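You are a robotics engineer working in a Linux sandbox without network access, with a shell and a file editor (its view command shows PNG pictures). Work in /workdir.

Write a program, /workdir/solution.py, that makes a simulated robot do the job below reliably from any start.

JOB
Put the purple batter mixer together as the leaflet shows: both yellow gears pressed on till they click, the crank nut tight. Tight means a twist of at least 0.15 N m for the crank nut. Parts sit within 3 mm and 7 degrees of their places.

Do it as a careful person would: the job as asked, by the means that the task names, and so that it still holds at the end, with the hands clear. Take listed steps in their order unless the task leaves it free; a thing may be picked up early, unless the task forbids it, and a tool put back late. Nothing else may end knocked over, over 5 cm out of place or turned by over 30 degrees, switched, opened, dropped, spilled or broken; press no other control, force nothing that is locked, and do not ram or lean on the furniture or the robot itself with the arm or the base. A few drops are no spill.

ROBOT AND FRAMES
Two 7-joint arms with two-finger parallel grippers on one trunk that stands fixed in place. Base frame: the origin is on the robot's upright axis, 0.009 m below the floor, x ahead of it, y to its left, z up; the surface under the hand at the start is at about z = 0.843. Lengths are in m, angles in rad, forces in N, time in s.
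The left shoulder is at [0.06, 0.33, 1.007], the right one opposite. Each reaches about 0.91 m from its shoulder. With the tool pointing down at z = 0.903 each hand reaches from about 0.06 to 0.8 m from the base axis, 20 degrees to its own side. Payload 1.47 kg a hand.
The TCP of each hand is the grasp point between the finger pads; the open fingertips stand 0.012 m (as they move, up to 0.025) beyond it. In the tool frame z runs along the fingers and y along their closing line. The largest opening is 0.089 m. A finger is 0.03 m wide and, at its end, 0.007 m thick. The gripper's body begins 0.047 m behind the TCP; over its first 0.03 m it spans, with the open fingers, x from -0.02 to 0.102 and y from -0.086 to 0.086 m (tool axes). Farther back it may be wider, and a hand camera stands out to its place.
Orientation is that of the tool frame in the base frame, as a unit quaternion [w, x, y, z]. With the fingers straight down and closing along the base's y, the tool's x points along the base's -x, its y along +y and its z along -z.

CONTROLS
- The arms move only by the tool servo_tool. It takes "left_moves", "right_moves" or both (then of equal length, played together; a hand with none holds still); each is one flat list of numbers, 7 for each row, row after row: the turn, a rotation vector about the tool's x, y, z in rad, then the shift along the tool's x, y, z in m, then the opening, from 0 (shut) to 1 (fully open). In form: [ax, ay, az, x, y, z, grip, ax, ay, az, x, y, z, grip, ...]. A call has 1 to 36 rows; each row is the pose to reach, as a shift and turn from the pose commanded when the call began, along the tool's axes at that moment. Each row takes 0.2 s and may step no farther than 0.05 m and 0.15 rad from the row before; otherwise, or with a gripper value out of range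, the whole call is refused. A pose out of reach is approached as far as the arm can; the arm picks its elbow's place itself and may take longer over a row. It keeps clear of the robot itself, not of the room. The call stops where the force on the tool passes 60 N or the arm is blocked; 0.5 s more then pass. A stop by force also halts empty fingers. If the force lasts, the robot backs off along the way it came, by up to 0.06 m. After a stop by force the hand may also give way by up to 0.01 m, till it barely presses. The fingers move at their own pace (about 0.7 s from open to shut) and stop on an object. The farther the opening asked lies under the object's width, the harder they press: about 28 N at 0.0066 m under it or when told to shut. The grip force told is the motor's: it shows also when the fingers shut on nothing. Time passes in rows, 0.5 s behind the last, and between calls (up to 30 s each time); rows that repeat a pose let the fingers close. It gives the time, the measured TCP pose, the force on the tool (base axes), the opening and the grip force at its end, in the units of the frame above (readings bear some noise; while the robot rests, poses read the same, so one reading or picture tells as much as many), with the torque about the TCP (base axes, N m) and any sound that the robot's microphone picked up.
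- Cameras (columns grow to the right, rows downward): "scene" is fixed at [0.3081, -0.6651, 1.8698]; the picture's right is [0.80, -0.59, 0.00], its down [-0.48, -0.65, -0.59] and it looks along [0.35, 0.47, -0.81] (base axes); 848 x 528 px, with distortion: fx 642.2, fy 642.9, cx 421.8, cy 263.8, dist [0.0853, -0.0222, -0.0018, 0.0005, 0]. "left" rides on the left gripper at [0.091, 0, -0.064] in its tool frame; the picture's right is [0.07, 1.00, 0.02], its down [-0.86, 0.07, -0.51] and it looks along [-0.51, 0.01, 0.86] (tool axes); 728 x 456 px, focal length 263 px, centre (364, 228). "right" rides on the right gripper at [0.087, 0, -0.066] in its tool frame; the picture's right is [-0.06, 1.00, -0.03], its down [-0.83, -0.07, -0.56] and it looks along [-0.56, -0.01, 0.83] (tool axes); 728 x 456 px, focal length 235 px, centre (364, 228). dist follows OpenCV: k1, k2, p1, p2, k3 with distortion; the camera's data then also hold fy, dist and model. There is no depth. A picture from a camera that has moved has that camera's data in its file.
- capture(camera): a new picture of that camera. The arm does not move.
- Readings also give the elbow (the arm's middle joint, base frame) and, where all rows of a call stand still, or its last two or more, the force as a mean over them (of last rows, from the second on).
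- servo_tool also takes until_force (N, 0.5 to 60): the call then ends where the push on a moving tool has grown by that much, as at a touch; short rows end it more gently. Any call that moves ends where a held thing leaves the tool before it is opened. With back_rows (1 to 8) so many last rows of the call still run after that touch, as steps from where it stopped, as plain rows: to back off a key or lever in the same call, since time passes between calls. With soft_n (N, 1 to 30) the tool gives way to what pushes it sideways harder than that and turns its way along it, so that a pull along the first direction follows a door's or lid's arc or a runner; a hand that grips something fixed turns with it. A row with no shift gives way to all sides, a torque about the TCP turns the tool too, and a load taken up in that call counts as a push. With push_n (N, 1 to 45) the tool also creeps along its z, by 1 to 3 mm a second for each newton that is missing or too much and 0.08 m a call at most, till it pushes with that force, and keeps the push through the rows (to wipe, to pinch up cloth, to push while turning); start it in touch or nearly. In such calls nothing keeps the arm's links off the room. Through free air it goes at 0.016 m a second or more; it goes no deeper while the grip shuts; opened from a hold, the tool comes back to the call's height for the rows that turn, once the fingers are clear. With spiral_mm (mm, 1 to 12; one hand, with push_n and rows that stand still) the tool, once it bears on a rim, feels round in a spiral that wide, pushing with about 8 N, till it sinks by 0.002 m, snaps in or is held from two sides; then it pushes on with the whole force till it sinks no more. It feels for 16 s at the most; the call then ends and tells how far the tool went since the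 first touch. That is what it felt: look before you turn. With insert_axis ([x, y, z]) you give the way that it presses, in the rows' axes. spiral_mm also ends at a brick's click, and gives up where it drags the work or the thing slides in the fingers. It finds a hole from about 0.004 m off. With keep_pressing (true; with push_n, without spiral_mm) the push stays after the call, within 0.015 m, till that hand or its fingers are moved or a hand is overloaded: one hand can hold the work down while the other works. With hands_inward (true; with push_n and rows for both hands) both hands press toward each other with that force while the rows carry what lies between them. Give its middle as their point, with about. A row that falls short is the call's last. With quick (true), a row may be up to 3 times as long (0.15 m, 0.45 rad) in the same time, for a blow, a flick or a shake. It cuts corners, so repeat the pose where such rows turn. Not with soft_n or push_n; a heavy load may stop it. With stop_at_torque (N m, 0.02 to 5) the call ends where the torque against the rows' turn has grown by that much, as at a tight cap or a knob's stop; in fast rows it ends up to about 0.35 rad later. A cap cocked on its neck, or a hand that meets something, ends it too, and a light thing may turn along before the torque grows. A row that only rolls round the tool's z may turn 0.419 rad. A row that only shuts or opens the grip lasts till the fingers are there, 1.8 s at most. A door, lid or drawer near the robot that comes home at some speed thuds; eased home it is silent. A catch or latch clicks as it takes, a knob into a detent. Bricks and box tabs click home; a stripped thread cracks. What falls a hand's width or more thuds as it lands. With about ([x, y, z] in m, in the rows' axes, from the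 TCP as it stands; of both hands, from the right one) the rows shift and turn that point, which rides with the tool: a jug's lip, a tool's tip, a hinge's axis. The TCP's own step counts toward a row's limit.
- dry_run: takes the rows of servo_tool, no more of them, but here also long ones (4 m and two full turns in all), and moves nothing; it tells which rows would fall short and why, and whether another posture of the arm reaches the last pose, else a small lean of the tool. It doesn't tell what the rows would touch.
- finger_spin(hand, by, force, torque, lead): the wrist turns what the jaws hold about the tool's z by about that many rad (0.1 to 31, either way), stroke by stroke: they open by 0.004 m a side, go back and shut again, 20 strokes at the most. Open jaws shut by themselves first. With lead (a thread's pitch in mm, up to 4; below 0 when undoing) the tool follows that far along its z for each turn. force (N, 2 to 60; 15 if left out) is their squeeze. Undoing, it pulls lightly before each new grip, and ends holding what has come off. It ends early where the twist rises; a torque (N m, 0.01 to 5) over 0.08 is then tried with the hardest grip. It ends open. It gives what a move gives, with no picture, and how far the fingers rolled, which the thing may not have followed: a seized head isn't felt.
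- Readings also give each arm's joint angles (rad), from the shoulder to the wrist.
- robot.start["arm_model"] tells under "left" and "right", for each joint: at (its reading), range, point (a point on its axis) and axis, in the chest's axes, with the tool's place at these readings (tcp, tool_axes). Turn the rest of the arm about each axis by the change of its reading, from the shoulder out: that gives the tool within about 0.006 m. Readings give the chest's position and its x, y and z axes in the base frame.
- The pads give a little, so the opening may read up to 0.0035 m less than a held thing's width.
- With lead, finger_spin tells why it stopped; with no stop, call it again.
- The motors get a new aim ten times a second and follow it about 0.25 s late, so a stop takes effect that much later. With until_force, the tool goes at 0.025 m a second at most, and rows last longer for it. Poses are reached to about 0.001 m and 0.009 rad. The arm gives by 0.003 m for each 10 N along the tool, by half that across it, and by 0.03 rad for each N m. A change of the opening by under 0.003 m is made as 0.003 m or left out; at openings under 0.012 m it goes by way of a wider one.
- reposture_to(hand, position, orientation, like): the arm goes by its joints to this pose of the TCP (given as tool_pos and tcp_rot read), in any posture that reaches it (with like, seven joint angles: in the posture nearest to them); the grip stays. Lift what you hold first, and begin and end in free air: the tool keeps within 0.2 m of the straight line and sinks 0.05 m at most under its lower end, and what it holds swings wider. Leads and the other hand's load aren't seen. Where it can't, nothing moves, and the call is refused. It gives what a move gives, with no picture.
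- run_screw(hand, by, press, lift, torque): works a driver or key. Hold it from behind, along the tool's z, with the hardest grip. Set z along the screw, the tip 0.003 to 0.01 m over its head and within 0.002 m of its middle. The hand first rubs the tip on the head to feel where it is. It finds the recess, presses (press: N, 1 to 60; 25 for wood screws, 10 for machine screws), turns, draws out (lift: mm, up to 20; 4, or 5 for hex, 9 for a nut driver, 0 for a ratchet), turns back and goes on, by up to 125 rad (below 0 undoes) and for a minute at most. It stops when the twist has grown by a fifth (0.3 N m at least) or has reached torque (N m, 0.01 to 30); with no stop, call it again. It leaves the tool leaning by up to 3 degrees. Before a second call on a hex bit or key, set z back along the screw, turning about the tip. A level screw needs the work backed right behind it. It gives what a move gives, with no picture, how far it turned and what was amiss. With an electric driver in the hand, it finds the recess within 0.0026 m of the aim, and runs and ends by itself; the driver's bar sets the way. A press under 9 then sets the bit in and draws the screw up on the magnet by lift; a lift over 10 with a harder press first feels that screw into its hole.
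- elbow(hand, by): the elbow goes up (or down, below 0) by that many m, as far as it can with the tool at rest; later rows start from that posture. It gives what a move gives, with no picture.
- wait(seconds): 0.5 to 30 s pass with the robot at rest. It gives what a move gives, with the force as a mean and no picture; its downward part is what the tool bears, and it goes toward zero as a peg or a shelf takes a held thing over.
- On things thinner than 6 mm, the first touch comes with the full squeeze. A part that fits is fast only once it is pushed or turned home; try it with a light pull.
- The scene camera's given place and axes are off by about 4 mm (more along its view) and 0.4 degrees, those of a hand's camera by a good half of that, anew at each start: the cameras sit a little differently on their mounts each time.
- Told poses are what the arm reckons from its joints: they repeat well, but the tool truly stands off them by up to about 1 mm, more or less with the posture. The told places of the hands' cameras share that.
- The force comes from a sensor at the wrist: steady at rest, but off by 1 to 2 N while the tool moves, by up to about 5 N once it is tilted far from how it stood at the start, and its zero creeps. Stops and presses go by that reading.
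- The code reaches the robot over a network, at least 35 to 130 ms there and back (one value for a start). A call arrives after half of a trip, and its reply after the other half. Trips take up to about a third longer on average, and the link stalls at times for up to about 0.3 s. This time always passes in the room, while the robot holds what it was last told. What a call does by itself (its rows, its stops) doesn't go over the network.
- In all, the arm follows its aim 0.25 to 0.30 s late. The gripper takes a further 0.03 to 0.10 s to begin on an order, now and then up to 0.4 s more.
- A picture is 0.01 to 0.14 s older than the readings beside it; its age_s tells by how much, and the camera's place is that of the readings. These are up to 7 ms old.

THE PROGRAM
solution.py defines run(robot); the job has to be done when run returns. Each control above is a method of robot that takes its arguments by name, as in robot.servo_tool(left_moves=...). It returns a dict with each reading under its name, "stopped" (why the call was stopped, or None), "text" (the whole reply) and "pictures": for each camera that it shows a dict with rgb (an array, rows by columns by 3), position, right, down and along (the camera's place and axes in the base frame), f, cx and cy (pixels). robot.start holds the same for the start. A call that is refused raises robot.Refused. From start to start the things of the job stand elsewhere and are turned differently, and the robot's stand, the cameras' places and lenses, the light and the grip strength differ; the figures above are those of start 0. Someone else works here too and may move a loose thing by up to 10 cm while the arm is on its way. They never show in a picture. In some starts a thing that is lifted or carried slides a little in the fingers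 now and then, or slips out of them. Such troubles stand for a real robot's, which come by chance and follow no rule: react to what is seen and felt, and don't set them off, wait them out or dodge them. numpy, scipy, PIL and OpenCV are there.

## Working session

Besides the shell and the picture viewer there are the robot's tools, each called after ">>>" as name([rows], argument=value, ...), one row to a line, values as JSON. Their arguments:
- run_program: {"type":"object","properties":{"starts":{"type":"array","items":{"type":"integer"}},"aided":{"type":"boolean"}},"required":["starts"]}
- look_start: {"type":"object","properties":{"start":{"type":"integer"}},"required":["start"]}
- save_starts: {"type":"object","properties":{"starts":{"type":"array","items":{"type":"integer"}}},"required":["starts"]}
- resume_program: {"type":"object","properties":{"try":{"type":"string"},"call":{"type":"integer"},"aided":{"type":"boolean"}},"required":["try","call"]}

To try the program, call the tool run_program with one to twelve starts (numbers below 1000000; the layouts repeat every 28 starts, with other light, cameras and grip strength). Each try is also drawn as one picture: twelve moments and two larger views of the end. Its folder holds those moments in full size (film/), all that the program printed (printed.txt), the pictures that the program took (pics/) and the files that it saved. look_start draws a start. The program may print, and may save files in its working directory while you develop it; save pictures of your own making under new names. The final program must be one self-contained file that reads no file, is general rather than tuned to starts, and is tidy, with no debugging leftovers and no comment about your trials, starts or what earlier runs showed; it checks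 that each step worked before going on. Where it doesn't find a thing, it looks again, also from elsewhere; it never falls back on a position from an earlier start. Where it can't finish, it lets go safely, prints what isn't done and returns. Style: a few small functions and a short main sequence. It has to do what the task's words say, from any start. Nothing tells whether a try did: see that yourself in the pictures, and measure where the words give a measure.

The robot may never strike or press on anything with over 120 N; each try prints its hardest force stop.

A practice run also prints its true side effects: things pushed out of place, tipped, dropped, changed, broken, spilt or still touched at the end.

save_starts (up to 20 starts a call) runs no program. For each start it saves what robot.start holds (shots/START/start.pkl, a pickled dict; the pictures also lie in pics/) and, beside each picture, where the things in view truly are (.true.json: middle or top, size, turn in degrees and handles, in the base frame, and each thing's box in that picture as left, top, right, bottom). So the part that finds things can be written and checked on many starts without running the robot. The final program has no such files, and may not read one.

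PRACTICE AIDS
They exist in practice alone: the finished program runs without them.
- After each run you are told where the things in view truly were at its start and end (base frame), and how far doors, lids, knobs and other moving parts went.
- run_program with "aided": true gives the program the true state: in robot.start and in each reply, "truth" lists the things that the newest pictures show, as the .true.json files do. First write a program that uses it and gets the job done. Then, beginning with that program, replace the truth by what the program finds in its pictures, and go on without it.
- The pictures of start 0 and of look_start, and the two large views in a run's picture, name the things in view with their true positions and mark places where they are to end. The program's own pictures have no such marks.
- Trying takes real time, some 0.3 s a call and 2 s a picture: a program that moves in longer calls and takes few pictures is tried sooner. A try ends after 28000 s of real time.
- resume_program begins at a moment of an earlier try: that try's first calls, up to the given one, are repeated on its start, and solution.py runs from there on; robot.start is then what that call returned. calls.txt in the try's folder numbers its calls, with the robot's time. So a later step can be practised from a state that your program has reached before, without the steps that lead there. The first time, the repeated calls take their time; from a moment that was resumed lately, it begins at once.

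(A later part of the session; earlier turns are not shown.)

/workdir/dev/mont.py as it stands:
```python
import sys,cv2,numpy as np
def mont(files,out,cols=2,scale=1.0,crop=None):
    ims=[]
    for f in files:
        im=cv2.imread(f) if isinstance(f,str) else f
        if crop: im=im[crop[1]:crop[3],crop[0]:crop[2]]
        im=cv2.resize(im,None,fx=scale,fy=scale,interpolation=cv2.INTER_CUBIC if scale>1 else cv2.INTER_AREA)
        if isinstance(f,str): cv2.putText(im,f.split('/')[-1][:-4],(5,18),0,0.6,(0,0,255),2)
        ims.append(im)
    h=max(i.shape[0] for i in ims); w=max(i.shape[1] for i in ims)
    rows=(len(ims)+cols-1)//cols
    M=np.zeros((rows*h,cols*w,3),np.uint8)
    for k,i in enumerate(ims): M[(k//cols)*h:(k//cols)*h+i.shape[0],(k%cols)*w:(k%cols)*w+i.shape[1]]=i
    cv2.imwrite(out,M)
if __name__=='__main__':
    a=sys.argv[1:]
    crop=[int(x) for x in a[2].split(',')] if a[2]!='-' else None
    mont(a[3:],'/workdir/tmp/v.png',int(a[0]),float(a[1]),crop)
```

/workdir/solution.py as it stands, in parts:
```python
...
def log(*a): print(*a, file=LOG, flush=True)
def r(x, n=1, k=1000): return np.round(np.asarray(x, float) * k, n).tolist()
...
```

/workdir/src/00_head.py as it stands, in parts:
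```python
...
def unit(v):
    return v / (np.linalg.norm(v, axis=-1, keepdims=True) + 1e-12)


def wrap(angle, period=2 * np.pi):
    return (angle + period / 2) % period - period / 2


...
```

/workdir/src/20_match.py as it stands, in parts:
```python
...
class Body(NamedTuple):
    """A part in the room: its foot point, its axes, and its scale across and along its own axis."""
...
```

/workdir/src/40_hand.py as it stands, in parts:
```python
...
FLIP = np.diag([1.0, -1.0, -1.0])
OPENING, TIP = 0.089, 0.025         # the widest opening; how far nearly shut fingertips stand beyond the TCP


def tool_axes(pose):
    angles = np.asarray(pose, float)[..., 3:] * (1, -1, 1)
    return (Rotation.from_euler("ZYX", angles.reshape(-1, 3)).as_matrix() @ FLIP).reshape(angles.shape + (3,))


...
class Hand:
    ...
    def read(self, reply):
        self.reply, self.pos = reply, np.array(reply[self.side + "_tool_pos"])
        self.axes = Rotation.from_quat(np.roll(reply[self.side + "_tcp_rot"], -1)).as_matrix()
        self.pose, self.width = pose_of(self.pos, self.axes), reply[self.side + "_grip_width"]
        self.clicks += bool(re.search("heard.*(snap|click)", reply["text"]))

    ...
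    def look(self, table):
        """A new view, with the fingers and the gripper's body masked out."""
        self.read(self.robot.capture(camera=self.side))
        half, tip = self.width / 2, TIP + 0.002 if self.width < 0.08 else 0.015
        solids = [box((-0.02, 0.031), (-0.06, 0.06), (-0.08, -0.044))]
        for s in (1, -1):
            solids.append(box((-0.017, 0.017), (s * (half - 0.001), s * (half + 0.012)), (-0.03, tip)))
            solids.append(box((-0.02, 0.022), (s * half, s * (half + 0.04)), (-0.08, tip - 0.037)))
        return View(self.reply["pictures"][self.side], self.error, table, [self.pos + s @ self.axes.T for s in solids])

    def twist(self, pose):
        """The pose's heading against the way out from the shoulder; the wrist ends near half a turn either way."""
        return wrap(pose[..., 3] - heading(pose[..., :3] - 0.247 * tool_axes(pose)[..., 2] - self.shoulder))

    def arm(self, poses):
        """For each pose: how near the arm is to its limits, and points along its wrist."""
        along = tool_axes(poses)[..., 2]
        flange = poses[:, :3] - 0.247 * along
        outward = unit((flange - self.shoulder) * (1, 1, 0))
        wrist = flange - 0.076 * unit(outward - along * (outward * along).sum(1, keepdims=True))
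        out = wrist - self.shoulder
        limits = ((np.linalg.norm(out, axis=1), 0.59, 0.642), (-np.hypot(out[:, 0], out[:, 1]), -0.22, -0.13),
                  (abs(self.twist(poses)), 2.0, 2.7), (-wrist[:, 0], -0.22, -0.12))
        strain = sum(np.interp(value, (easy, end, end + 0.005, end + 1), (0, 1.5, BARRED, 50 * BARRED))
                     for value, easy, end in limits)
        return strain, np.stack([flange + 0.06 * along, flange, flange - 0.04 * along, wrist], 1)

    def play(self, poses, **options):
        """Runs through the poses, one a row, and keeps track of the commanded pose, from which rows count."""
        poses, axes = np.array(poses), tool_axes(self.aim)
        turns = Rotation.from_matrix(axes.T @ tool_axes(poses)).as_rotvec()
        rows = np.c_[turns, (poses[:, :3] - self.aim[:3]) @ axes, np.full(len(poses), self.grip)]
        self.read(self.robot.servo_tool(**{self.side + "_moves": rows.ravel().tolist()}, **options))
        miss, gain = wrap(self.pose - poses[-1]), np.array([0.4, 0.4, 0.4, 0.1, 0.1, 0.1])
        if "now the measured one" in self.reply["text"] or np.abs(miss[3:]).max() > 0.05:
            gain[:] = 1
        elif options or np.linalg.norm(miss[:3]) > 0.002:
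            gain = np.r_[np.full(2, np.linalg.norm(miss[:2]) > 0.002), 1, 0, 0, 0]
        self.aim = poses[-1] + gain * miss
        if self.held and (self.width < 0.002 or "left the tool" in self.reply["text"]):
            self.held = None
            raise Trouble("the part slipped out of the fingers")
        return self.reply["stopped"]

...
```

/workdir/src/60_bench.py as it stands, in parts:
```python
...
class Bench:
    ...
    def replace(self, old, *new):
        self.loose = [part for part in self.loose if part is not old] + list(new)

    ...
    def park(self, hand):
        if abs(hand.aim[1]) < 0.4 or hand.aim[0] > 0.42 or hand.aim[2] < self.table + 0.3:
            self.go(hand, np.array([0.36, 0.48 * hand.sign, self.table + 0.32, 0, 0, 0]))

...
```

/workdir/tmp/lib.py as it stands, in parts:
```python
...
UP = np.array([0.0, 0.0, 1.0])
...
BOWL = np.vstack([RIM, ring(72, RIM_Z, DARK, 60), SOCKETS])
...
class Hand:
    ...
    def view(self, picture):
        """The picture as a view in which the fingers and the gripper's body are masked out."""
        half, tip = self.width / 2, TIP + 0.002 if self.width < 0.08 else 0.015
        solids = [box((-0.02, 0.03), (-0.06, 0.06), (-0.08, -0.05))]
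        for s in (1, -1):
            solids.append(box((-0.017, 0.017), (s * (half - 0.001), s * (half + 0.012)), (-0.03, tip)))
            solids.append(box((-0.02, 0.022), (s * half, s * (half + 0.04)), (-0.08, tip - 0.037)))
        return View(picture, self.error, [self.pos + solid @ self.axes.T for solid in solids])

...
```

```bash
cd /workdir && for s in 10 12 21; do awk "/^== $s /{f=1;print;next} /^==/{f=0} f" tmp/tab.txt | cut -c1-80; done; cat > dev/b.sh <<'E'
#!/bin/bash
cd /workdir; cat src/*.py "$@" dev/hook.py > solution.py; python3 -m py_compile solution.py
E
chmod +x dev/b.sh; bash dev/b.sh
```

```text
== 10 [0.4266, 0.1795, 1.0446] [0.3576, -0.1588, 1.1399]
   beater holder [0.573, 0.103, 0.784] [0.123, 0.051, 0.03] -38.0 0 [0.769, 0.79
   crank nut [0.708, 0.145, 0.777] [0.028, 0.028, 0.016] 103.0 0 [0.769, 0.785] 
   drive gear [0.493, 0.037, 0.789] [0.053, 0.053, 0.04] -159.0 0 [0.769, 0.809]
   mixer bowl [0.691, -0.034, 0.817] [0.16, 0.16, 0.095] 13.0 0 [0.769, 0.864] 
   mixer crank [0.641, -0.239, 0.787] [0.086, 0.027, 0.036] 38.0 0 [0.769, 0.805
   mixer lid [0.399, -0.217, 0.804] [0.165, 0.166, 0.07] 3.0 0 [0.769, 0.839] 
   small gear [0.762, 0.221, 0.779] [0.028, 0.029, 0.02] -72.0 0 [0.769, 0.789] 
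   small gear [0.782, -0.181, 0.779] [0.028, 0.029, 0.02] -162.0 0 [0.769, 0.789
   tall jar [0.464, -0.474, 0.861] [0.115, 0.115, 0.184] -132.0 0 [0.769, 0.953]
   wire beater [0.485, -0.048, 0.828] [0.037, 0.037, 0.118] -180.0 0 [0.769, 0.8
   wire beater [0.568, 0.273, 0.828] [0.037, 0.037, 0.118] -88.0 0 [0.769, 0.887
== 12 [0.3507, 0.1745, 1.1102] [0.4222, -0.1894, 1.0692]
   beater holder [0.593, 0.117, 0.756] [0.123, 0.051, 0.029] -126.0 0 [0.742, 0.
   crank nut [0.606, 0.277, 0.749] [0.028, 0.028, 0.015] 5.0 0 [0.742, 0.757] 
   drive gear [0.768, 0.228, 0.761] [0.053, 0.053, 0.038] 115.0 0 [0.742, 0.78] 
   mixer bowl [0.725, -0.069, 0.787] [0.16, 0.16, 0.091] -73.0 0 [0.742, 0.833] 
   mixer crank [0.555, -0.116, 0.759] [0.085, 0.027, 0.035] -145.0 0 [0.742, 0.7
   mixer lid [0.585, -0.323, 0.775] [0.165, 0.166, 0.067] 47.0 0 [0.742, 0.809] 
   slotted wooden block [0.489, 0.411, 0.817] [0.088, 0.127, 0.151] -112.0 0 [0.
   small gear [0.457, -0.159, 0.751] [0.027, 0.028, 0.019] 66.0 0 [0.742, 0.761]
   small gear [0.929, -0.331, 0.751] [0.027, 0.028, 0.019] 50.0 0 [0.742, 0.761]
   wire beater [0.587, -0.014, 0.756] [0.037, 0.037, 0.113] 138.0 102 [0.726, 0.
   wire beater [0.765, 0.069, 0.756] [0.037, 0.037, 0.113] 17.0 102 [0.726, 0.78
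== 21 [0.3446, 0.1877, 1.1638] [0.3776, -0.1022, 1.1429]
   beater holder [0.554, 0.363, 0.86] [0.125, 0.052, 0.03] -127.0 0 [0.845, 0.87
   crank nut [0.726, -0.328, 0.853] [0.028, 0.028, 0.016] 23.0 0 [0.845, 0.861] 
   drive gear [0.664, 0.21, 0.865] [0.054, 0.054, 0.04] -58.0 0 [0.845, 0.885] 
   mixer bowl [0.584, 0.1, 0.892] [0.162, 0.162, 0.095] 82.0 0 [0.845, 0.94] 
   mixer crank [0.733, 0.079, 0.863] [0.087, 0.027, 0.036] -71.0 0 [0.845, 0.881
   mixer lid [0.465, -0.202, 0.88] [0.168, 0.169, 0.07] 31.0 0 [0.845, 0.915] 
   plastic bottle [0.695, -0.165, 0.944] [0.064, 0.064, 0.2] 61.0 0 [0.845, 1.04
   small gear [0.438, -0.04, 0.855] [0.028, 0.029, 0.02] -83.0 0 [0.845, 0.865] 
   small gear [0.456, 0.124, 0.855] [0.028, 0.029, 0.02] 165.0 0 [0.845, 0.865] 
   tumbler [0.442, -0.44, 0.892] [0.083, 0.081, 0.096] -88.0 0 [0.845, 0.94] 
   wire beater [0.551, 0.37, 0.916] [0.038, 0.038, 0.118] -93.0 0 [0.857, 0.975]
   wire beater [0.672, 0.335, 0.904] [0.038, 0.038, 0.118] 173.0 0 [0.845, 0.963
```

>>> run_program(starts=[15,8], aided=true)

```text
start 15: the program crashed; ended at 0 s after 1 calls; force stops 0; side effects: none; picture: runs/017_start15/film.png
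truly, at the start (base frame, m): mixer bowl middle [0.456, -0.176, 0.9], turned 160.0 degrees; wire beater middle [0.665, -0.161, 0.912], turned -135.0 degrees; wire beater middle [0.543, 0.165, 0.912], turned -111.0 degrees; mixer lid middle [0.67, -0.311, 0.887], turned 172.0 degrees; drive gear middle [0.694, 0.097, 0.872], turned -91.0 degrees; mixer crank middle [0.696, -0.46, 0.87], turned -22.0 degrees; small gear middle [0.502, -0.346, 0.862], turned -67.0 degrees; small gear middle [0.448, 0.042, 0.862], turned -136.0 degrees; crank nut middle [0.372, 0.113, 0.86], turned 12.0 degrees; beater holder middle [0.578, 0.021, 0.867], turned -128.0 degrees; tumbler middle [0.508, 0.351, 0.899], turned 100.0 degrees; coffee crock middle [0.4, -0.546, 0.941], turned 160.0 degrees
truly, at the end (base frame, m): mixer bowl middle [0.456, -0.176, 0.9], turned 160.0 degrees; wire beater middle [0.665, -0.161, 0.912], turned -135.0 degrees; wire beater middle [0.543, 0.165, 0.912], turned -111.0 degrees; mixer lid middle [0.67, -0.311, 0.887], turned 172.0 degrees; drive gear middle [0.694, 0.097, 0.872], turned -91.0 degrees; mixer crank middle [0.696, -0.46, 0.87], turned -22.0 degrees; small gear middle [0.502, -0.346, 0.862], turned -67.0 degrees; small gear middle [0.448, 0.042, 0.862], turned -136.0 degrees; crank nut middle [0.372, 0.113, 0.86], turned 12.0 degrees; beater holder middle [0.578, 0.021, 0.867], turned -128.0 degrees; tumbler middle [0.508, 0.351, 0.899], turned 100.0 degrees; coffee crock middle [0.4, -0.546, 0.941], turned 160.0 degrees
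Traceback (most recent call last):
  File "solution.py", line 1172, in run
    try: _run(Counted(robot))
         ~~~~^^^^^^^^^^^^^^^^
  File "solution.py", line 1095, in run
    bench.survey()
    ~~~~~~~~~~~~^^
  File "solution.py", line 831, in survey
    self.find_mixer()
    ~~~~~~~~~~~~~~~^^
  File "solution.py", line 785, in find_mixer
    views, height = [hand.look(self.table) for hand in self.hands], max(hand.pos[2] for hand in self.hands) + 0.04
                     ~~~~~~~~~^^^^^^^^^^^^
  File "solution.py", line 1125, in g
    out = f(*a, **k)
  File "solution.py", line 562, in look
    self.read(self.robot.capture(camera=self.side))
    ~~~~~~~~~^^^^^^^^^^^^^^^^^^^^^^^^^^^^^^^^^^^^^^
  File "solution.py", line 1125, in g
    out = f(*a, **k)
  File "solution.py", line 546, in read
    self.reply, self.pos = reply, np.array(reply[self.side + "_tool_pos"])
                                           ~~~~~^^^^^^^^^^^^^^^^^^^^^^^^^
KeyError: 'left_tool_pos'

start 8: the program crashed; ended at 0 s after 1 calls; force stops 0; side effects: none; picture: runs/017_start8/film.png
truly, at the start (base frame, m): mixer bowl middle [0.576, 0.069, 0.763], turned 135.0 degrees; wire beater middle [0.615, 0.388, 0.733], turned -114.0 degrees; wire beater middle [0.749, 0.307, 0.733], turned -60.0 degrees; mixer lid middle [0.488, -0.165, 0.752], turned -39.0 degrees; drive gear middle [0.714, 0.109, 0.738], turned -103.0 degrees; mixer crank middle [0.43, 0.261, 0.736], turned -24.0 degrees; small gear middle [0.693, -0.281, 0.729], turned 22.0 degrees; small gear middle [0.436, 0.103, 0.729], turned -173.0 degrees; crank nut middle [0.485, 0.208, 0.727], turned 131.0 degrees; beater holder middle [0.648, 0.269, 0.734], turned -42.0 degrees
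truly, at the end (base frame, m): mixer bowl middle [0.576, 0.069, 0.763], turned 135.0 degrees; wire beater middle [0.615, 0.388, 0.733], turned -114.0 degrees; wire beater middle [0.749, 0.307, 0.733], turned -60.0 degrees; mixer lid middle [0.488, -0.165, 0.752], turned -39.0 degrees; drive gear middle [0.714, 0.109, 0.738], turned -103.0 degrees; mixer crank middle [0.43, 0.261, 0.736], turned -24.0 degrees; small gear middle [0.693, -0.281, 0.729], turned 22.0 degrees; small gear middle [0.436, 0.103, 0.729], turned -173.0 degrees; crank nut middle [0.485, 0.208, 0.727], turned 131.0 degrees; beater holder middle [0.648, 0.269, 0.734], turned -42.0 degrees
Traceback (most recent call last):
  File "solution.py", line 1172, in run
    try: _run(Counted(robot))
         ~~~~^^^^^^^^^^^^^^^^
  File "solution.py", line 1095, in run
    bench.survey()
    ~~~~~~~~~~~~^^
  File "solution.py", line 831, in survey
    self.find_mixer()
    ~~~~~~~~~~~~~~~^^
  File "solution.py", line 785, in find_mixer
    views, height = [hand.look(self.table) for hand in self.hands], max(hand.pos[2] for hand in self.hands) + 0.04
                     ~~~~~~~~~^^^^^^^^^^^^
  File "solution.py", line 1125, in g
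    out = f(*a, **k)
  File "solution.py", line 562, in look
    self.read(self.robot.capture(camera=self.side))
    ~~~~~~~~~^^^^^^^^^^^^^^^^^^^^^^^^^^^^^^^^^^^^^^
  File "solution.py", line 1125, in g
    out = f(*a, **k)
  File "solution.py", line 546, in read
    self.reply, self.pos = reply, np.array(reply[self.side + "_tool_pos"])
                                           ~~~~~^^^^^^^^^^^^^^^^^^^^^^^^^
KeyError: 'left_tool_pos'
```

```bash
cd /workdir && cat > dev/sub.py <<'E'
import glob
def sub(f,a,b):
    f=glob.glob(f'/workdir/src/{f}*')[0] if f[0].isdigit() else '/workdir/'+f
    s=open(f).read(); assert s.count(a)==1,(f,a,s.count(a)); open(f,'w').write(s.replace(a,b))
def between(f,a,z,b):
    f=glob.glob(f'/workdir/src/{f}*')[0] if f[0].isdigit() else '/workdir/'+f
    s=open(f).read(); assert s.count(a)==1,(f,a,s.count(a)); i=s.index(a); j=s.index(z,i+1) if z else len(s); open(f,'w').write(s[:i]+b+s[j:])
E
PYTHONPATH=dev python3 - <<'E'
from sub import *
sub('40','        self.read(self.robot.capture(camera=self.side))\n','        picture = self.robot.capture(camera=self.side)["pictures"][self.side]\n')
sub('40','self.reply["pictures"][self.side], self.error','picture, self.error')
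E
bash dev/b.sh
```

```text
(no output)
```

>>> run_program(starts=[8], aided=true)

```text
start 8: the program ran to its end; ended at 245 s after 147 calls; force stops 0; side effects: bm beater1 is still touched; picture: runs/018_start8/film.png
truly, at the start (base frame, m): mixer bowl middle [0.576, 0.069, 0.763], turned 135.0 degrees; wire beater middle [0.615, 0.388, 0.733], turned -114.0 degrees; wire beater middle [0.749, 0.307, 0.733], turned -60.0 degrees; mixer lid middle [0.488, -0.165, 0.752], turned -39.0 degrees; drive gear middle [0.714, 0.109, 0.738], turned -103.0 degrees; mixer crank middle [0.43, 0.261, 0.736], turned -24.0 degrees; small gear middle [0.693, -0.281, 0.729], turned 22.0 degrees; small gear middle [0.436, 0.103, 0.729], turned -173.0 degrees; crank nut middle [0.485, 0.208, 0.727], turned 131.0 degrees; beater holder middle [0.648, 0.269, 0.734], turned -42.0 degrees
truly, at the end (base frame, m): mixer bowl middle [0.576, 0.07, 0.763], turned 136.0 degrees; wire beater middle [0.598, 0.048, 0.778], turned 1.0 degrees; wire beater middle [0.473, 0.029, 0.955], turned -172.0 degrees; mixer lid middle [0.488, -0.165, 0.752], turned -39.0 degrees; drive gear middle [0.714, 0.109, 0.738], turned -103.0 degrees; mixer crank middle [0.43, 0.261, 0.736], turned -24.0 degrees; small gear middle [0.693, -0.281, 0.729], turned 22.0 degrees; small gear middle [0.436, 0.103, 0.729], turned -173.0 degrees; crank nut middle [0.485, 0.208, 0.727], turned 131.0 degrees; beater holder middle [0.648, 0.269, 0.734], turned -42.0 degrees
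Looking again, since the left hand didn't get to its pose.
Looking again, since the left hand didn't get to its pose.
Looking again, since the left hand didn't get to its pose.
Looking again, since the left hand didn't get to its pose.
Looking again, since the left hand didn't get to its pose.
Looking again, since the left hand didn't get to its pose.
Not fitted: beater, lid, small gear, small gear, drive gear, crank, crank nut
```

```bash
cd /workdir && cat > dev/l.sh <<'E'
#!/bin/bash
# summary of a run's log
grep -v '^   \.' runs/$1/log.txt | cut -c1-${2:-170}
E
bash dev/l.sh 018_start8; grep -B14 -m1 TROUBLE runs/018_start8/log.txt | cut -c1-330
```

```text
calibrated bowl at [575.0, 71.0, 763.0] yaw -45 tilt 0 ERR [-1.4, 1.8, -0.2] true yaw 135.0 tilt 0 [0.92, 0.915] [[-1.4, -1.9, -1.6, 1.5, 0.3, 3.8], [1.5, 3.4, 2.3, -6.2,
stock beater at [614.0, 389.0, 734.0] yaw -103 tilt 100 ERR [-0.5, 0.7, 0.9] true yaw -114.0 tilt 101 0.75
stock beater at [748.0, 309.0, 733.0] yaw -71 tilt 101 ERR [-1.3, 1.8, 0.1] true yaw -60.0 tilt 101 0.76
stock lid at [487.0, -163.0, 755.0] yaw -39 tilt 0 ERR [-0.6, 2.2, 2.7] true yaw -39.0 tilt 0 0.66
stock small gear at [435.0, 104.0, 729.0] yaw -153 tilt 0 ERR [-1.1, 1.4, -0.0] true yaw -173.0 tilt 0 0.71
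stock small gear at [692.0, -279.0, 731.0] yaw -33 tilt 0 ERR [-0.8, 2.5, 2.4] true yaw 22.0 tilt 0 0.71
stock drive gear at [713.0, 110.0, 739.0] yaw -103 tilt 0 ERR [-1.2, 1.2, 0.6] true yaw -103.0 tilt 0 0.57
stock crank at [430.0, 262.0, 736.0] yaw -24 tilt 0 ERR [-0.3, 0.8, 0.1] true yaw -24.0 tilt 0 0.89
stock crank nut at [483.0, 209.0, 728.0] yaw 127 tilt 0 ERR [-1.7, 1.3, 0.7] true yaw 131.0 tilt 0 0.87
calibrated bowl at [576.0, 69.0, 762.0] yaw -45 tilt 0 ERR [-0.5, -0.1, -1.2] true yaw 135.0 tilt 0 [0.92, 0.911] [[0.2, -3.6, -0.6, 2.5, -0.2, 3.4], [5.0, 2.2, 4.1, -6.7
stock beater at [615.0, 387.0, 732.0] yaw -103 tilt 100 ERR [0.4, -1.0, -1.0] true yaw -114.0 tilt 101 0.77
stock beater at [749.0, 307.0, 733.0] yaw 131 tilt 101 ERR [-0.3, -0.3, -0.4] true yaw -60.0 tilt 101 0.74
stock lid at [488.0, -165.0, 753.0] yaw 141 tilt 0 ERR [0.5, -0.0, 1.1] true yaw -39.0 tilt 0 0.66
stock small gear at [436.0, 103.0, 728.0] yaw -44 tilt 0 ERR [-0.3, -0.5, -1.2] true yaw -173.0 tilt 0 0.67
stock small gear at [694.0, -280.0, 729.0] yaw -105 tilt 0 ERR [0.7, 0.7, 0.4] true yaw 22.0 tilt 0 0.70
stock drive gear at [714.0, 108.0, 738.0] yaw -13 tilt 0 ERR [-0.1, -0.7, -0.3] true yaw -103.0 tilt 0 0.57
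stock crank at [431.0, 260.0, 735.0] yaw -24 tilt 0 ERR [0.6, -1.0, -0.8] true yaw -24.0 tilt 0 0.89
stock crank nut at [484.0, 207.0, 726.0] yaw 38 tilt 0 ERR [-0.6, -0.7, -0.9] true yaw 131.0 tilt 0 0.89
plan 69 beater 1.4 left [0.58, 0.4, 0.75, -0.42, 1.16, 0.0] None
plan 69 beater 6.7 left [0.73, 0.29, 0.75, 0.52, 0.0, 0.0] [443.0, 46.0, 758.0]
part [25, 26, 27] beater at [615.0, 387.0, 731.0] yaw -105 tilt 99 ERR [0.5, -0.7, -1.8] true yaw -114.0 tilt 101 moved [0.1, 0.5, -0.5] 0.59
mixer [28, 29] bowl at [576.0, 68.0, 763.0] yaw -45 tilt 0 ERR [-0.1, -0.6, -0.1] true yaw 135.0 tilt 0 moved 1.3 0.76
held 30 beater at [598.0, 46.0, 869.0] yaw -44 tilt 0 ERR [0.1, -1.2, -5.7] true yaw 2.0 tilt 2 slid [3.2, -0.6, 5.1] [-2.3, -0.2, -4.9] 0.60
lowered 94 [-0.2, -0.2, -3.5]
home 94 [-0.2, -0.2, -3.5]
plan 96 beater 7.1 left [0.73, 0.29, 0.75, 0.52, 0.0, 0.0] [394.0, -79.0, 758.0]
part [31, 32, 33] beater at [749.0, 307.0, 732.0] yaw 131 tilt 102 ERR [0.4, -0.2, -1.3] true yaw -60.0 tilt 101 moved [0.7, 0.2, -1.2] 0.62
held 34 beater at [385.0, -27.0, 763.0] yaw 23 tilt 101 ERR [0.6, 0.2, -7.0] true yaw -167.0 tilt 100 slid [0.1, -0.9, 5.6] [0.0, 0.5, 7.3] 0.49
plan 119 beater 2.0 left [0.38, 0.01, 0.75, -1.37, 1.16, 0.0] None
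part [35, 36, 37] beater at [385.0, -33.0, 730.0] yaw 21 tilt 99 ERR [0.7, -5.5, -2.8] true yaw -168.0 tilt 101 moved [0.1, -5.6, 3.8] 0.77
TROUBLE 134 the left hand didn't get to its pose
TROUBLE 136 the left hand didn't get to its pose
TROUBLE 138 the left hand didn't get to its pose
TROUBLE 141 the left hand didn't get to its pose
TROUBLE 143 the left hand didn't get to its pose
TROUBLE 145 the left hand didn't get to its pose
TROUBLE 147 the left hand didn't get to its pose
cpu 23.761812933999998
plan 119 beater 2.0 left [0.38, 0.01, 0.75, -1.37, 1.16, 0.0] None
   . 120 209.8 l [377.7, -3.6, 789.2] [-1.361, -0.017, 0.04] F [-0.2, 0.2, -0.2] T [-0.03, -0.02, 0.0] w 28.7 q [2.8, -0.7, -1.9, 2.2, -1.0, 0.9, 0.1] e 1.218 
   . 121 210.7 l [378.3, -2.9, 808.6] [-1.361, -0.017, 0.04] F [0.1, 0.5, -0.1] T [-0.08, 0.02, 0.01] w 28.7 q [2.8, -0.7, -1.9, 2.2, -0.9, 0.9, 0.1] e 1.225 
   . 122 213.1 l [418.9, 51.6, 808.9] [-1.376, 1.163, 0.002] F [0.7, 0.0, -0.6] T [-0.08, 0.03, -0.1] w 28.7 q [2.1, -1.4, -2.2, 2.3, -2.2, -0.2, 0.3] e 1.04 
   . 124 214.5 l [342.2, 32.0, 809.7] [-1.374, 1.163, 0.004] F [0.5, 0.0, -0.5] T [-0.08, 0.02, -0.07] w 28.7 q [1.9, -1.6, -2.1, 2.6, -2.4, 0.1, 0.3] e 0.9731 
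   . 126 215.6 l [376.9, 12.5, 809.0] [-1.371, 1.161, -0.002] F [0.9, 0.2, -0.7] T [-0.11, 0.03, -0.11] w 28.7 q [2.0, -1.6, -2.1, 2.4, -2.3, 0.1, 0.3] e 0.9711 
   . 127 216.4 l [376.7, 12.5, 797.8] [-1.375, 1.161, 0.004] F [0.8, 0.2, -0.5] T [-0.08, 0.04, -0.11] w 28.7 q [2.0, -1.6, -2.1, 2.4, -2.3, 0.1, 0.3] e 0.9619 
part [35, 36, 37] beater at [385.0, -33.0, 730.0] yaw 21 tilt 99 ERR [0.7, -5.5, -2.8] true yaw -168.0 tilt 101 moved [0.1, -5.6, 3.8] 0.77
   . 129 217.4 l [377.2, 3.9, 788.8] [-1.373, 1.16, 0.001] F [0.5, 0.1, -0.4] T [-0.05, 0.02, -0.06] w 28.7 q [2.1, -1.7, -2.1, 2.4, -2.4, 0.1, 0.3] e 0.9468 
   . 130 224.0 l [377.3, 3.9, 745.0] [-1.373, 1.16, 0.001] F [1.0, 0.5, -0.8] T [-0.14, 0.03, -0.13] w 28.7 q [2.1, -1.8, -2.2, 2.3, -2.4, 0.1, 0.2] e 0.9179 
   . 131 225.2 l [377.4, 3.9, 745.1] [-1.373, 1.16, 0.001] F [1.0, 0.3, -0.7] T [-0.12, 0.02, -0.12] w 11.5 q [2.1, -1.8, -2.2, 2.3, -2.4, 0.1, 0.2] e 0.9179 
   . 132 227.1 l [377.6, 4.2, 784.8] [-1.373, 1.16, 0.001] F [0.6, 0.0, -0.9] T [-0.08, 0.02, -0.09] w 11.5 q [2.1, -1.7, -2.1, 2.4, -2.4, 0.1, 0.3] e 0.947 
   . 133 229.1 l [376.7, 4.1, 945.0] [-1.373, 1.16, 0.001] F [0.9, 0.4, -0.8] T [-0.11, 0.03, -0.11] w 11.5 q [2.0, -1.3, -1.7, 2.6, -1.9, 0.1, 0.4] e 1.086 
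   . 134 232.8 l [554.7, 34.9, 944.7] [-1.785, -0.421, -0.005] F [-0.3, -0.1, -0.7] T [0.02, -0.04, -0.01] w 11.5 q [3.1, -1.1, -1.6, 1.3, -1.3, 2.0, -0.6] e 1.1352 ['left hand out of reach, approached as far as the arm can: row 15 (row 15: joint 1 at its end (1 is at the shoulder); short by 0.005 m and 0.052 rad)']
TROUBLE 134 the left hand didn't get to its pose
```

```bash
cd /workdir && cat > dev/q.py <<'E'
import sys,re
a,b=int(sys.argv[2]),int(sys.argv[3]); f=len(sys.argv)>4
for l in open(f'/workdir/runs/{sys.argv[1]}/log.txt'):
    m=re.match(r'   \. (\d+) (\S+) (\w) (\[.*?\]) (\[.*?\]) F (\[.*?\]) T (\[.*?\]) w (\S+) q (\[.*?\]) e (\S+) (.*)',l)
    if m and a<=int(m[1])<=b:
        j=lambda s,n:','.join(f'{x:.{n}f}' for x in eval(s))
        print(m[1],m[3],j(m[4],int(f)),j(m[5],2),*(('F',j(m[6],0),'T',j(m[7],2),'w',m[8]) if f else ('q',j(m[9],1),m[10][:4])),m[11].replace('; the commanded pose is now the measured one','').replace(' hand out of reach, approached as far as the arm can','')[:130])
E
python3 dev/q.py 018_start8 0 119 | grep ' l ' | awk 'NR%2==0'; python3 dev/mont.py 5 1 - runs/018_start8/fits/0{26,27,28,29,30,33,34,35,36,37}.png
```

```text
3 l 414,207,1131 3.14,-0.00,0.00 q 1.4,-0.5,-0.8,1.9,-0.4,1.7,-2.4 1.27 
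7 l 440,280,1131 0.00,0.60,-0.01 q 0.3,-0.8,-0.1,2.4,-0.2,0.9,0.3 1.25 
15 l 380,381,1046 -0.00,0.35,-0.00 q 0.2,-0.9,-0.3,2.6,-0.3,1.1,0.1 1.23 
19 l 661,360,1045 -0.00,0.60,0.01 q 0.6,0.0,-0.6,2.0,0.1,0.5,-0.1 1.29 
22 l 660,122,1046 -0.00,0.60,0.00 q 0.8,0.2,-0.5,1.9,-0.2,0.6,0.5 1.28 
25 l 479,69,1045 -0.00,0.60,0.01 q 1.0,-0.3,-0.3,2.3,-0.7,0.8,1.1 1.30 
29 l 335,129,1147 -0.00,0.35,-0.00 q 1.1,-0.7,-0.2,2.2,-0.4,1.4,1.0 1.26 
31 l 346,473,1146 -0.00,0.00,-0.01 q 0.8,-0.8,-0.7,1.9,-0.5,1.8,0.1 1.23 
60 l 358,479,1046 0.00,0.00,-0.00 q 0.8,-0.9,-0.8,2.2,-0.6,1.6,0.2 1.21 
62 l 575,70,899 -2.46,-0.00,-0.01 q 2.7,-0.9,-1.8,1.6,-0.9,1.4,-1.5 1.17 
66 l 574,71,900 0.23,-0.00,0.00 q 2.9,-0.6,-2.2,1.7,-0.5,1.2,1.0 1.22 
70 l 575,71,900 1.53,-0.20,0.00 q 2.8,-0.6,-2.2,1.8,-0.3,0.9,2.2 1.23 
72 l 574,459,920 -0.42,1.16,0.00 q 1.4,-1.1,-1.8,2.0,-3.1,-0.2,1.8 1.12 
75 l 535,369,815 -0.42,1.16,0.01 q 1.3,-1.5,-2.0,2.4,-2.7,0.2,0.9 0.99 
78 l 583,401,804 -0.42,1.16,0.00 q 1.4,-1.5,-2.0,2.1,-2.7,0.1,0.9 0.99 
81 l 582,403,745 -0.42,1.16,0.00 q 1.5,-1.7,-2.1,2.0,-2.7,0.0,0.8 0.95 
83 l 582,403,786 -0.42,1.16,0.00 q 1.4,-1.6,-2.0,2.1,-2.6,0.0,0.8 0.98 
85 l 546,95,969 1.61,-0.56,0.00 q 2.2,-0.5,-1.7,2.0,0.1,0.8,1.9 1.26 
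88 l 646,98,918 1.60,-0.56,0.00 q 2.6,-0.8,-2.1,1.7,-0.1,0.9,1.9 1.20 
91 l 598,65,909 1.61,-0.56,-0.00 q 2.5,-0.7,-2.1,1.9,-0.1,0.7,2.0 1.22 
94 l 598,65,814 1.60,-0.56,0.00 q 2.6,-0.8,-2.2,1.9,-0.1,0.5,1.9 1.18 
96 l 598,65,868 1.60,-0.56,0.00 q 2.6,-0.7,-2.1,1.9,-0.1,0.6,1.9 1.20 
98 l 598,65,919 1.60,-0.56,-0.00 q 2.5,-0.7,-2.1,1.8,-0.1,0.7,2.0 1.22 
100 l 677,322,814 0.52,-0.00,-0.00 q 2.5,-0.9,-2.2,1.5,-0.7,1.1,0.9 1.16 
103 l 705,256,884 0.52,-0.00,0.00 q 2.7,-0.9,-2.2,1.2,-0.7,1.3,1.0 1.16 
106 l 727,294,836 0.52,-0.00,-0.00 q 2.7,-1.0,-2.3,1.2,-0.7,1.3,0.9 1.13 
109 l 728,294,795 0.52,-0.00,-0.00 q 2.7,-1.1,-2.3,1.2,-0.8,1.2,0.9 1.11 
111 l 728,295,747 0.51,-0.00,-0.00 q 2.7,-1.1,-2.3,1.2,-0.8,1.1,0.9 1.09 
113 l 676,299,918 0.51,-0.00,0.00 q 2.5,-0.8,-2.2,1.4,-0.6,1.3,0.9 1.19 
115 l 378,-4,784 -1.36,-0.02,0.04 q 2.8,-0.7,-2.0,2.2,-1.0,0.9,0.1 1.21 
118 l 378,-4,748 -1.36,-0.02,0.04 q 2.9,-0.8,-2.1,2.2,-1.1,0.8,0.2 1.19 
```

View /workdir/tmp/v.png

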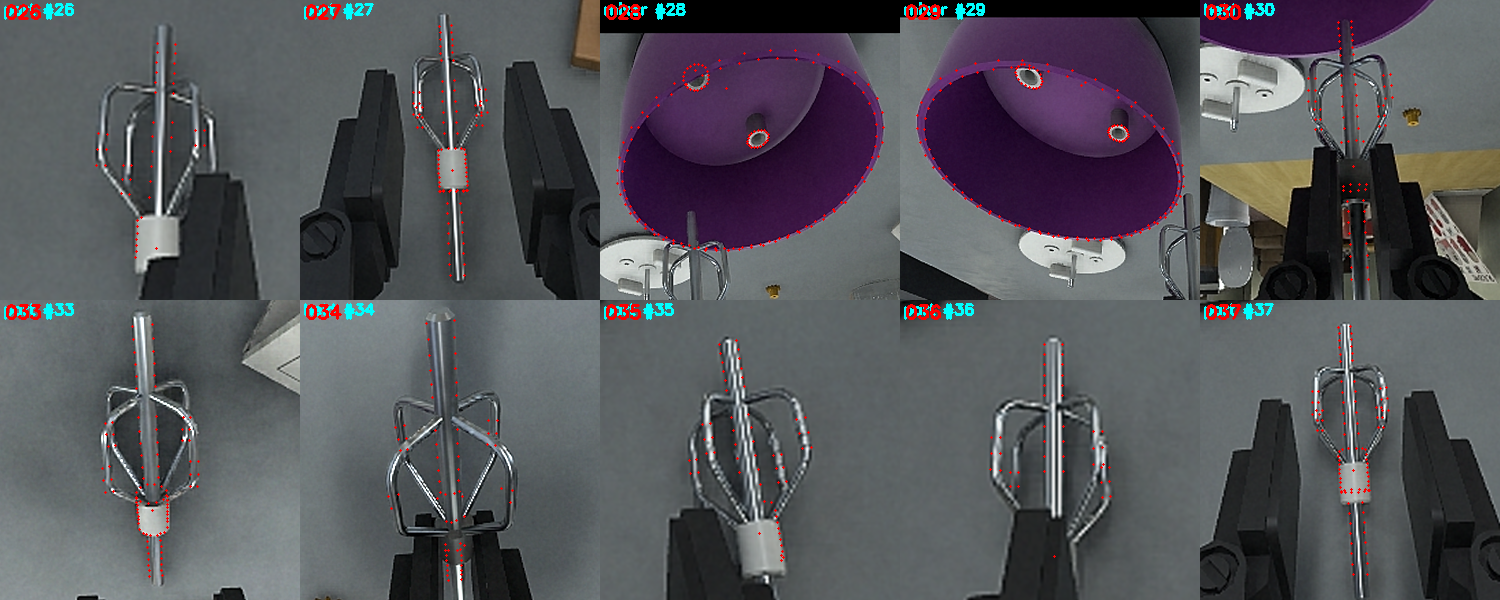

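```bash
cd /workdir && PYTHONPATH=dev python3 - <<'E'
from sub import *
between('40','    def arm(self, poses):','    def play(','''    def posture(self, poses):
        """For each pose, with the elbow up: the wrist's and the elbow's places, and the last three joints' angles."""
        across, _, along = np.moveaxis(tool_axes(poses), 2, 0)
        flange = poses[:, :3] - 0.247 * along - self.shoulder
        forearm = unit(flange * (1, 1, 0))
        for _ in range(4):
            offset = unit(forearm - along * dot(forearm, along))
            wrist = flange - 0.076 * offset
            side, length = unit(np.cross(UP, wrist)), np.linalg.norm(wrist, axis=1, keepdims=True)
            bend = np.arccos(np.clip((length ** 2 + FOREARM ** 2 - UPPER_ARM ** 2) / (2 * length * FOREARM), -1, 1))
            to_wrist, forearm = ((np.cos(a) * wrist + np.sin(a) * np.cross(side, wrist)) / length for a in (bend, bend + 0.22))
        angles = (np.arctan2(dot(along, side), dot(along, np.cross(side, forearm))), np.arccos(dot(along, forearm)),
                  np.arctan2(dot(across, np.cross(offset, along)), dot(across, offset)))
        return wrist, wrist - FOREARM * to_wrist, np.hstack(angles)

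    def arm(self, poses):
        """For each pose: how near the arm is to its limits, and points along its wrist and forearm."""
        wrist, elbow, angles = self.posture(poses)
        length, flange = np.linalg.norm(wrist, axis=1), poses[:, :3] - 0.247 * tool_axes(poses)[..., 2] - self.shoulder
        bent = length < 0.58
        limits = ((length, 0.6, 0.642), (-np.hypot(wrist[:, 0], wrist[:, 1]), -0.15, -0.1), (-wrist[:, 0], -0.12, -0.06),
                  (abs(angles[:, 0]) * bent, 1.6, 2.3), (-angles[:, 1] - ~bent, -0.5, -0.25),
                  (abs(angles[:, 2]) * bent, 2, 2.7), (abs(self.twist(poses)), 2.2, 2.7))
        strain = sum(np.interp(value, (easy, end, end + 0.005, end + 1), (0, 1.5, BARRED, 20 * BARRED))
                     for value, easy, end in limits)
        links = [0.75 * flange + 0.25 * (poses[:, :3] - self.shoulder), flange, *np.linspace(wrist, elbow, 5)]
        return strain, self.shoulder + np.stack(links, 1)

    def lift_elbow(self):
        if abs(self.reply[self.side + "_joint angles"][2]) > 0.35:
            self.read(self.robot.elbow(hand=self.side, by=0.3))

''')
sub('40','beyond the TCP\n','beyond the TCP\nUPPER_ARM, FOREARM = 0.2977, 0.3512\n')
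sub('00','def wrap(','''def dot(a, b):
    return (a * b).sum(-1, keepdims=True)


def wrap(''')
E
cat > dev/e8.py <<'E'
def run(robot):
    B = Bench(robot); B.table = 0.85; B.mixer = Body(BOWL, np.array([.9, .7, .5]), np.eye(3), np.full(2, .001))
    L, R = B.hands
    for h in B.hands: h.move(np.r_[h.aim[:2], 1.05, h.aim[3:]], .03); h.move(np.r_[.44, .3 * h.sign, 1.05, h.aim[3:]], .03)
    B.park(R)
    mv = L.move
    def move(*a, **k): mv(*a, **k); L.lift_elbow()
    L.move = move
    n = 0
    while n < 10:
        p = RANDOM.uniform((.35, -.1, .87, -3.14, -.7, 0), (.9, .3, .9, 3.14, 1.2, 0)); p[4] = (0, 1.1, -.6)[n % 3]
        if L.arm(p[None])[0][0] > 3: continue
        n += 1
        try: B.go(L, p)
        except Trouble: pass
        w, e, a = L.posture(p[None]); log('model', CALLS[0], r(a, 1, 1), r(e[0, 2] + 1.007, 2, 1), r(np.linalg.norm(w), 2, 1))
E
bash dev/b.sh dev/e8.py
```

```text
(no output)
```

>>> run_program(starts=[3], aided=true)

```text
start 3: the program ran to its end; ended at 105 s after 45 calls; force stops 0; side effects: none; picture: runs/019_start3/film.png
truly, at the start (base frame, m): mixer bowl middle [0.469, 0.003, 0.682], turned 35.0 degrees; wire beater middle [0.739, -0.046, 0.656], turned 138.0 degrees; wire beater middle [0.748, 0.153, 0.656], turned 15.0 degrees; mixer lid middle [0.422, -0.199, 0.671], turned -93.0 degrees; drive gear middle [0.704, 0.357, 0.658], turned 89.0 degrees; mixer crank middle [0.704, -0.24, 0.657], turned 27.0 degrees; small gear middle [0.653, 0.008, 0.65], turned 162.0 degrees; small gear middle [0.762, 0.253, 0.65], turned -52.0 degrees; crank nut middle [0.777, -0.328, 0.648], turned 67.0 degrees; preserving jar middle [0.607, -0.134, 0.72], turned -91.0 degrees; beater holder middle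 [0.578, 0.163, 0.654], turned -74.0 degrees; coffee crock middle [0.864, 0.4, 0.725], turned -174.0 degrees
truly, at the end (base frame, m): mixer bowl middle [0.469, 0.003, 0.682], turned 35.0 degrees; wire beater middle [0.739, -0.046, 0.656], turned 138.0 degrees; wire beater middle [0.748, 0.153, 0.656], turned 15.0 degrees; mixer lid middle [0.422, -0.199, 0.671], turned -93.0 degrees; drive gear middle [0.704, 0.357, 0.658], turned 89.0 degrees; mixer crank middle [0.704, -0.24, 0.657], turned 27.0 degrees; small gear middle [0.653, 0.008, 0.65], turned 162.0 degrees; small gear middle [0.762, 0.253, 0.65], turned -52.0 degrees; crank nut middle [0.777, -0.328, 0.648], turned 67.0 degrees; preserving jar middle [0.607, -0.134, 0.72], turned -91.0 degrees; beater holder middle [0.578, 0.163, 0.654], turned -74.0 degrees
```

```bash
cd /workdir && bash dev/l.sh 019_start3;  python3 dev/q.py 019_start3 5 119 | grep ' l '
```

```text
model 9 [[0.0, 1.0, -0.3]] 1.27 0.48
model 11 [[-0.7, 2.1, -2.3]] 1.08 0.64
model 17 [[0.7, 1.1, -0.9]] 1.3 0.38
model 23 [[0.0, 1.1, -2.1]] 1.24 0.54
model 26 [[-1.3, 1.1, -2.3]] 1.23 0.48
model 30 [[-0.9, 0.3, 1.8]] 1.28 0.41
model 34 [[0.0, 0.9, -1.1]] 1.3 0.29
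model 37 [[-1.4, 1.0, -2.1]] 1.19 0.55
model 41 [[0.9, 0.4, -1.7]] 1.29 0.41
model 45 [[0.0, 0.9, -2.7]] 1.29 0.44
cpu 2.53785275
7 l 431,300,1050 3.14,-0.00,0.00 q 0.1,-0.4,0.0,2.2,0.0,1.3,-3.1 1.29 
8 l 582,255,1051 -0.47,-0.00,-0.00 q 0.0,0.2,0.1,1.6,-0.0,1.4,-0.3 1.28 
9 l 591,253,887 -0.47,-0.00,-0.00 q 0.0,0.3,0.1,1.9,-0.0,1.0,-0.3 1.27 
10 l 573,128,887 -2.49,1.10,-0.01 q -0.1,1.2,0.6,0.8,0.3,2.0,-2.2 1.07 
11 l 573,128,887 -2.49,1.10,-0.01 q -0.1,1.2,0.3,0.8,0.5,2.0,-2.2 1.07 ['left: row 1']
12 l 487,162,1050 -2.49,1.10,-0.01 q -0.2,0.6,0.3,1.3,0.6,2.1,-2.3 1.22 
13 l 474,199,1051 -2.10,0.28,-0.00 q -0.2,-0.1,0.3,1.9,0.3,1.4,-2.0 1.30 
14 l 454,268,1050 -1.74,-0.60,0.01 q -0.2,-0.2,0.6,2.1,-0.5,1.4,-1.2 1.30 
15 l 454,268,1050 -1.74,-0.60,0.00 q -0.2,-0.2,0.6,2.1,-0.5,1.4,-1.2 1.30 ['left: row 1']
16 l 467,266,874 -1.74,-0.60,0.00 q -0.2,0.1,0.6,2.3,-0.7,1.1,-0.8 1.29 
17 l 467,266,873 -1.74,-0.60,0.00 q -0.2,0.1,0.6,2.3,-0.7,1.1,-0.9 1.29 ['left: row 1']
18 l 466,266,1049 -1.74,-0.60,0.00 q -0.2,-0.2,0.6,2.0,-0.5,1.4,-1.2 1.30 
19 l 466,266,1050 -1.74,-0.60,0.00 q -0.2,-0.2,0.6,2.0,-0.5,1.4,-1.2 1.30 ['left: row 1']
20 l 488,-86,1050 -2.88,-0.00,0.00 q 0.3,0.5,0.8,1.2,-0.4,1.5,-1.9 1.23 
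21 l 488,-86,1050 -2.88,-0.00,0.00 q 0.4,0.5,0.6,1.2,-0.3,1.5,-2.0 1.24 ['left: row 1']
22 l 489,-87,897 -2.88,-0.00,0.00 q 0.3,0.6,0.6,1.6,-0.3,1.1,-1.9 1.23 
23 l 489,-87,897 -2.88,-0.00,0.00 q 0.5,0.5,0.3,1.6,-0.2,1.1,-2.0 1.23 ['left: row 1']
24 l 489,-87,1049 -2.88,-0.00,0.00 q 0.5,0.5,0.3,1.2,-0.2,1.5,-2.0 1.24 
25 l 655,282,1050 -1.18,1.10,-0.01 q -0.3,0.3,0.1,1.8,1.2,1.2,-1.9 1.27 
26 l 655,281,872 -1.18,1.10,-0.01 q -0.3,0.5,0.1,1.9,1.3,1.1,-2.3 1.23 
27 l 655,281,1040 -1.18,1.10,-0.01 q -0.3,0.3,0.1,1.8,1.2,1.2,-2.0 1.27 
28 l 641,259,1040 0.74,0.23,-0.00 q 0.0,0.3,0.2,1.6,-0.2,1.2,1.0 1.27 
29 l 627,238,1039 2.57,-0.60,-0.00 q -0.0,-0.0,0.1,2.1,0.5,0.6,2.3 1.30 
30 l 627,238,890 2.56,-0.60,-0.00 q -0.0,0.2,0.2,2.2,0.9,0.3,1.9 1.28 
31 l 582,246,1050 2.56,-0.60,-0.00 q -0.0,-0.2,0.1,2.2,0.5,0.6,2.3 1.30 
32 l 546,268,1050 0.56,-0.59,-0.01 q -0.1,0.5,0.0,1.1,0.3,2.0,0.6 1.23 
33 l 388,265,1050 -1.32,-0.00,0.00 q 0.1,-0.5,0.1,2.3,0.0,1.4,-1.2 1.28 
34 l 394,264,889 -1.32,-0.00,0.00 q 0.1,-0.3,0.1,2.6,0.0,0.9,-1.1 1.30 
35 l 388,265,1050 -1.32,-0.00,0.00 q 0.1,-0.5,0.0,2.3,0.0,1.4,-1.1 1.28 
36 l 747,242,1050 -1.07,1.10,-0.01 q -0.0,0.5,-0.1,1.5,1.3,1.1,-1.8 1.24 
37 l 765,239,893 -1.07,1.10,-0.01 q -0.1,0.7,-0.1,1.5,1.4,1.0,-2.1 1.18 
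38 l 743,243,1049 -1.07,1.10,-0.01 q -0.1,0.5,-0.1,1.5,1.3,1.1,-1.8 1.24 
39 l 588,84,1050 -2.13,0.17,-0.00 q 0.5,0.4,-0.1,1.3,0.2,1.5,-1.8 1.25 
40 l 525,37,1050 -3.13,-0.60,-0.01 q 0.7,-0.1,-0.0,2.1,-0.6,0.7,-2.1 1.30 
41 l 536,30,899 -3.13,-0.60,-0.00 q 0.7,0.2,-0.1,2.2,-0.9,0.4,-1.7 1.28 
42 l 464,76,1050 -3.13,-0.60,-0.00 q 0.8,-0.3,-0.1,2.3,-0.6,0.8,-2.1 1.30 
43 l 379,-31,1051 2.95,-0.30,-0.00 q 0.9,-0.2,0.0,2.1,-0.2,1.0,-2.3 1.30 
44 l 361,-15,1050 2.76,-0.00,0.00 q 0.9,-0.1,-0.1,1.9,-0.0,1.3,-2.7 1.30 
45 l 385,-42,887 2.76,-0.00,0.00 q 0.9,0.2,-0.0,2.1,0.0,0.9,-2.7 1.28 
```

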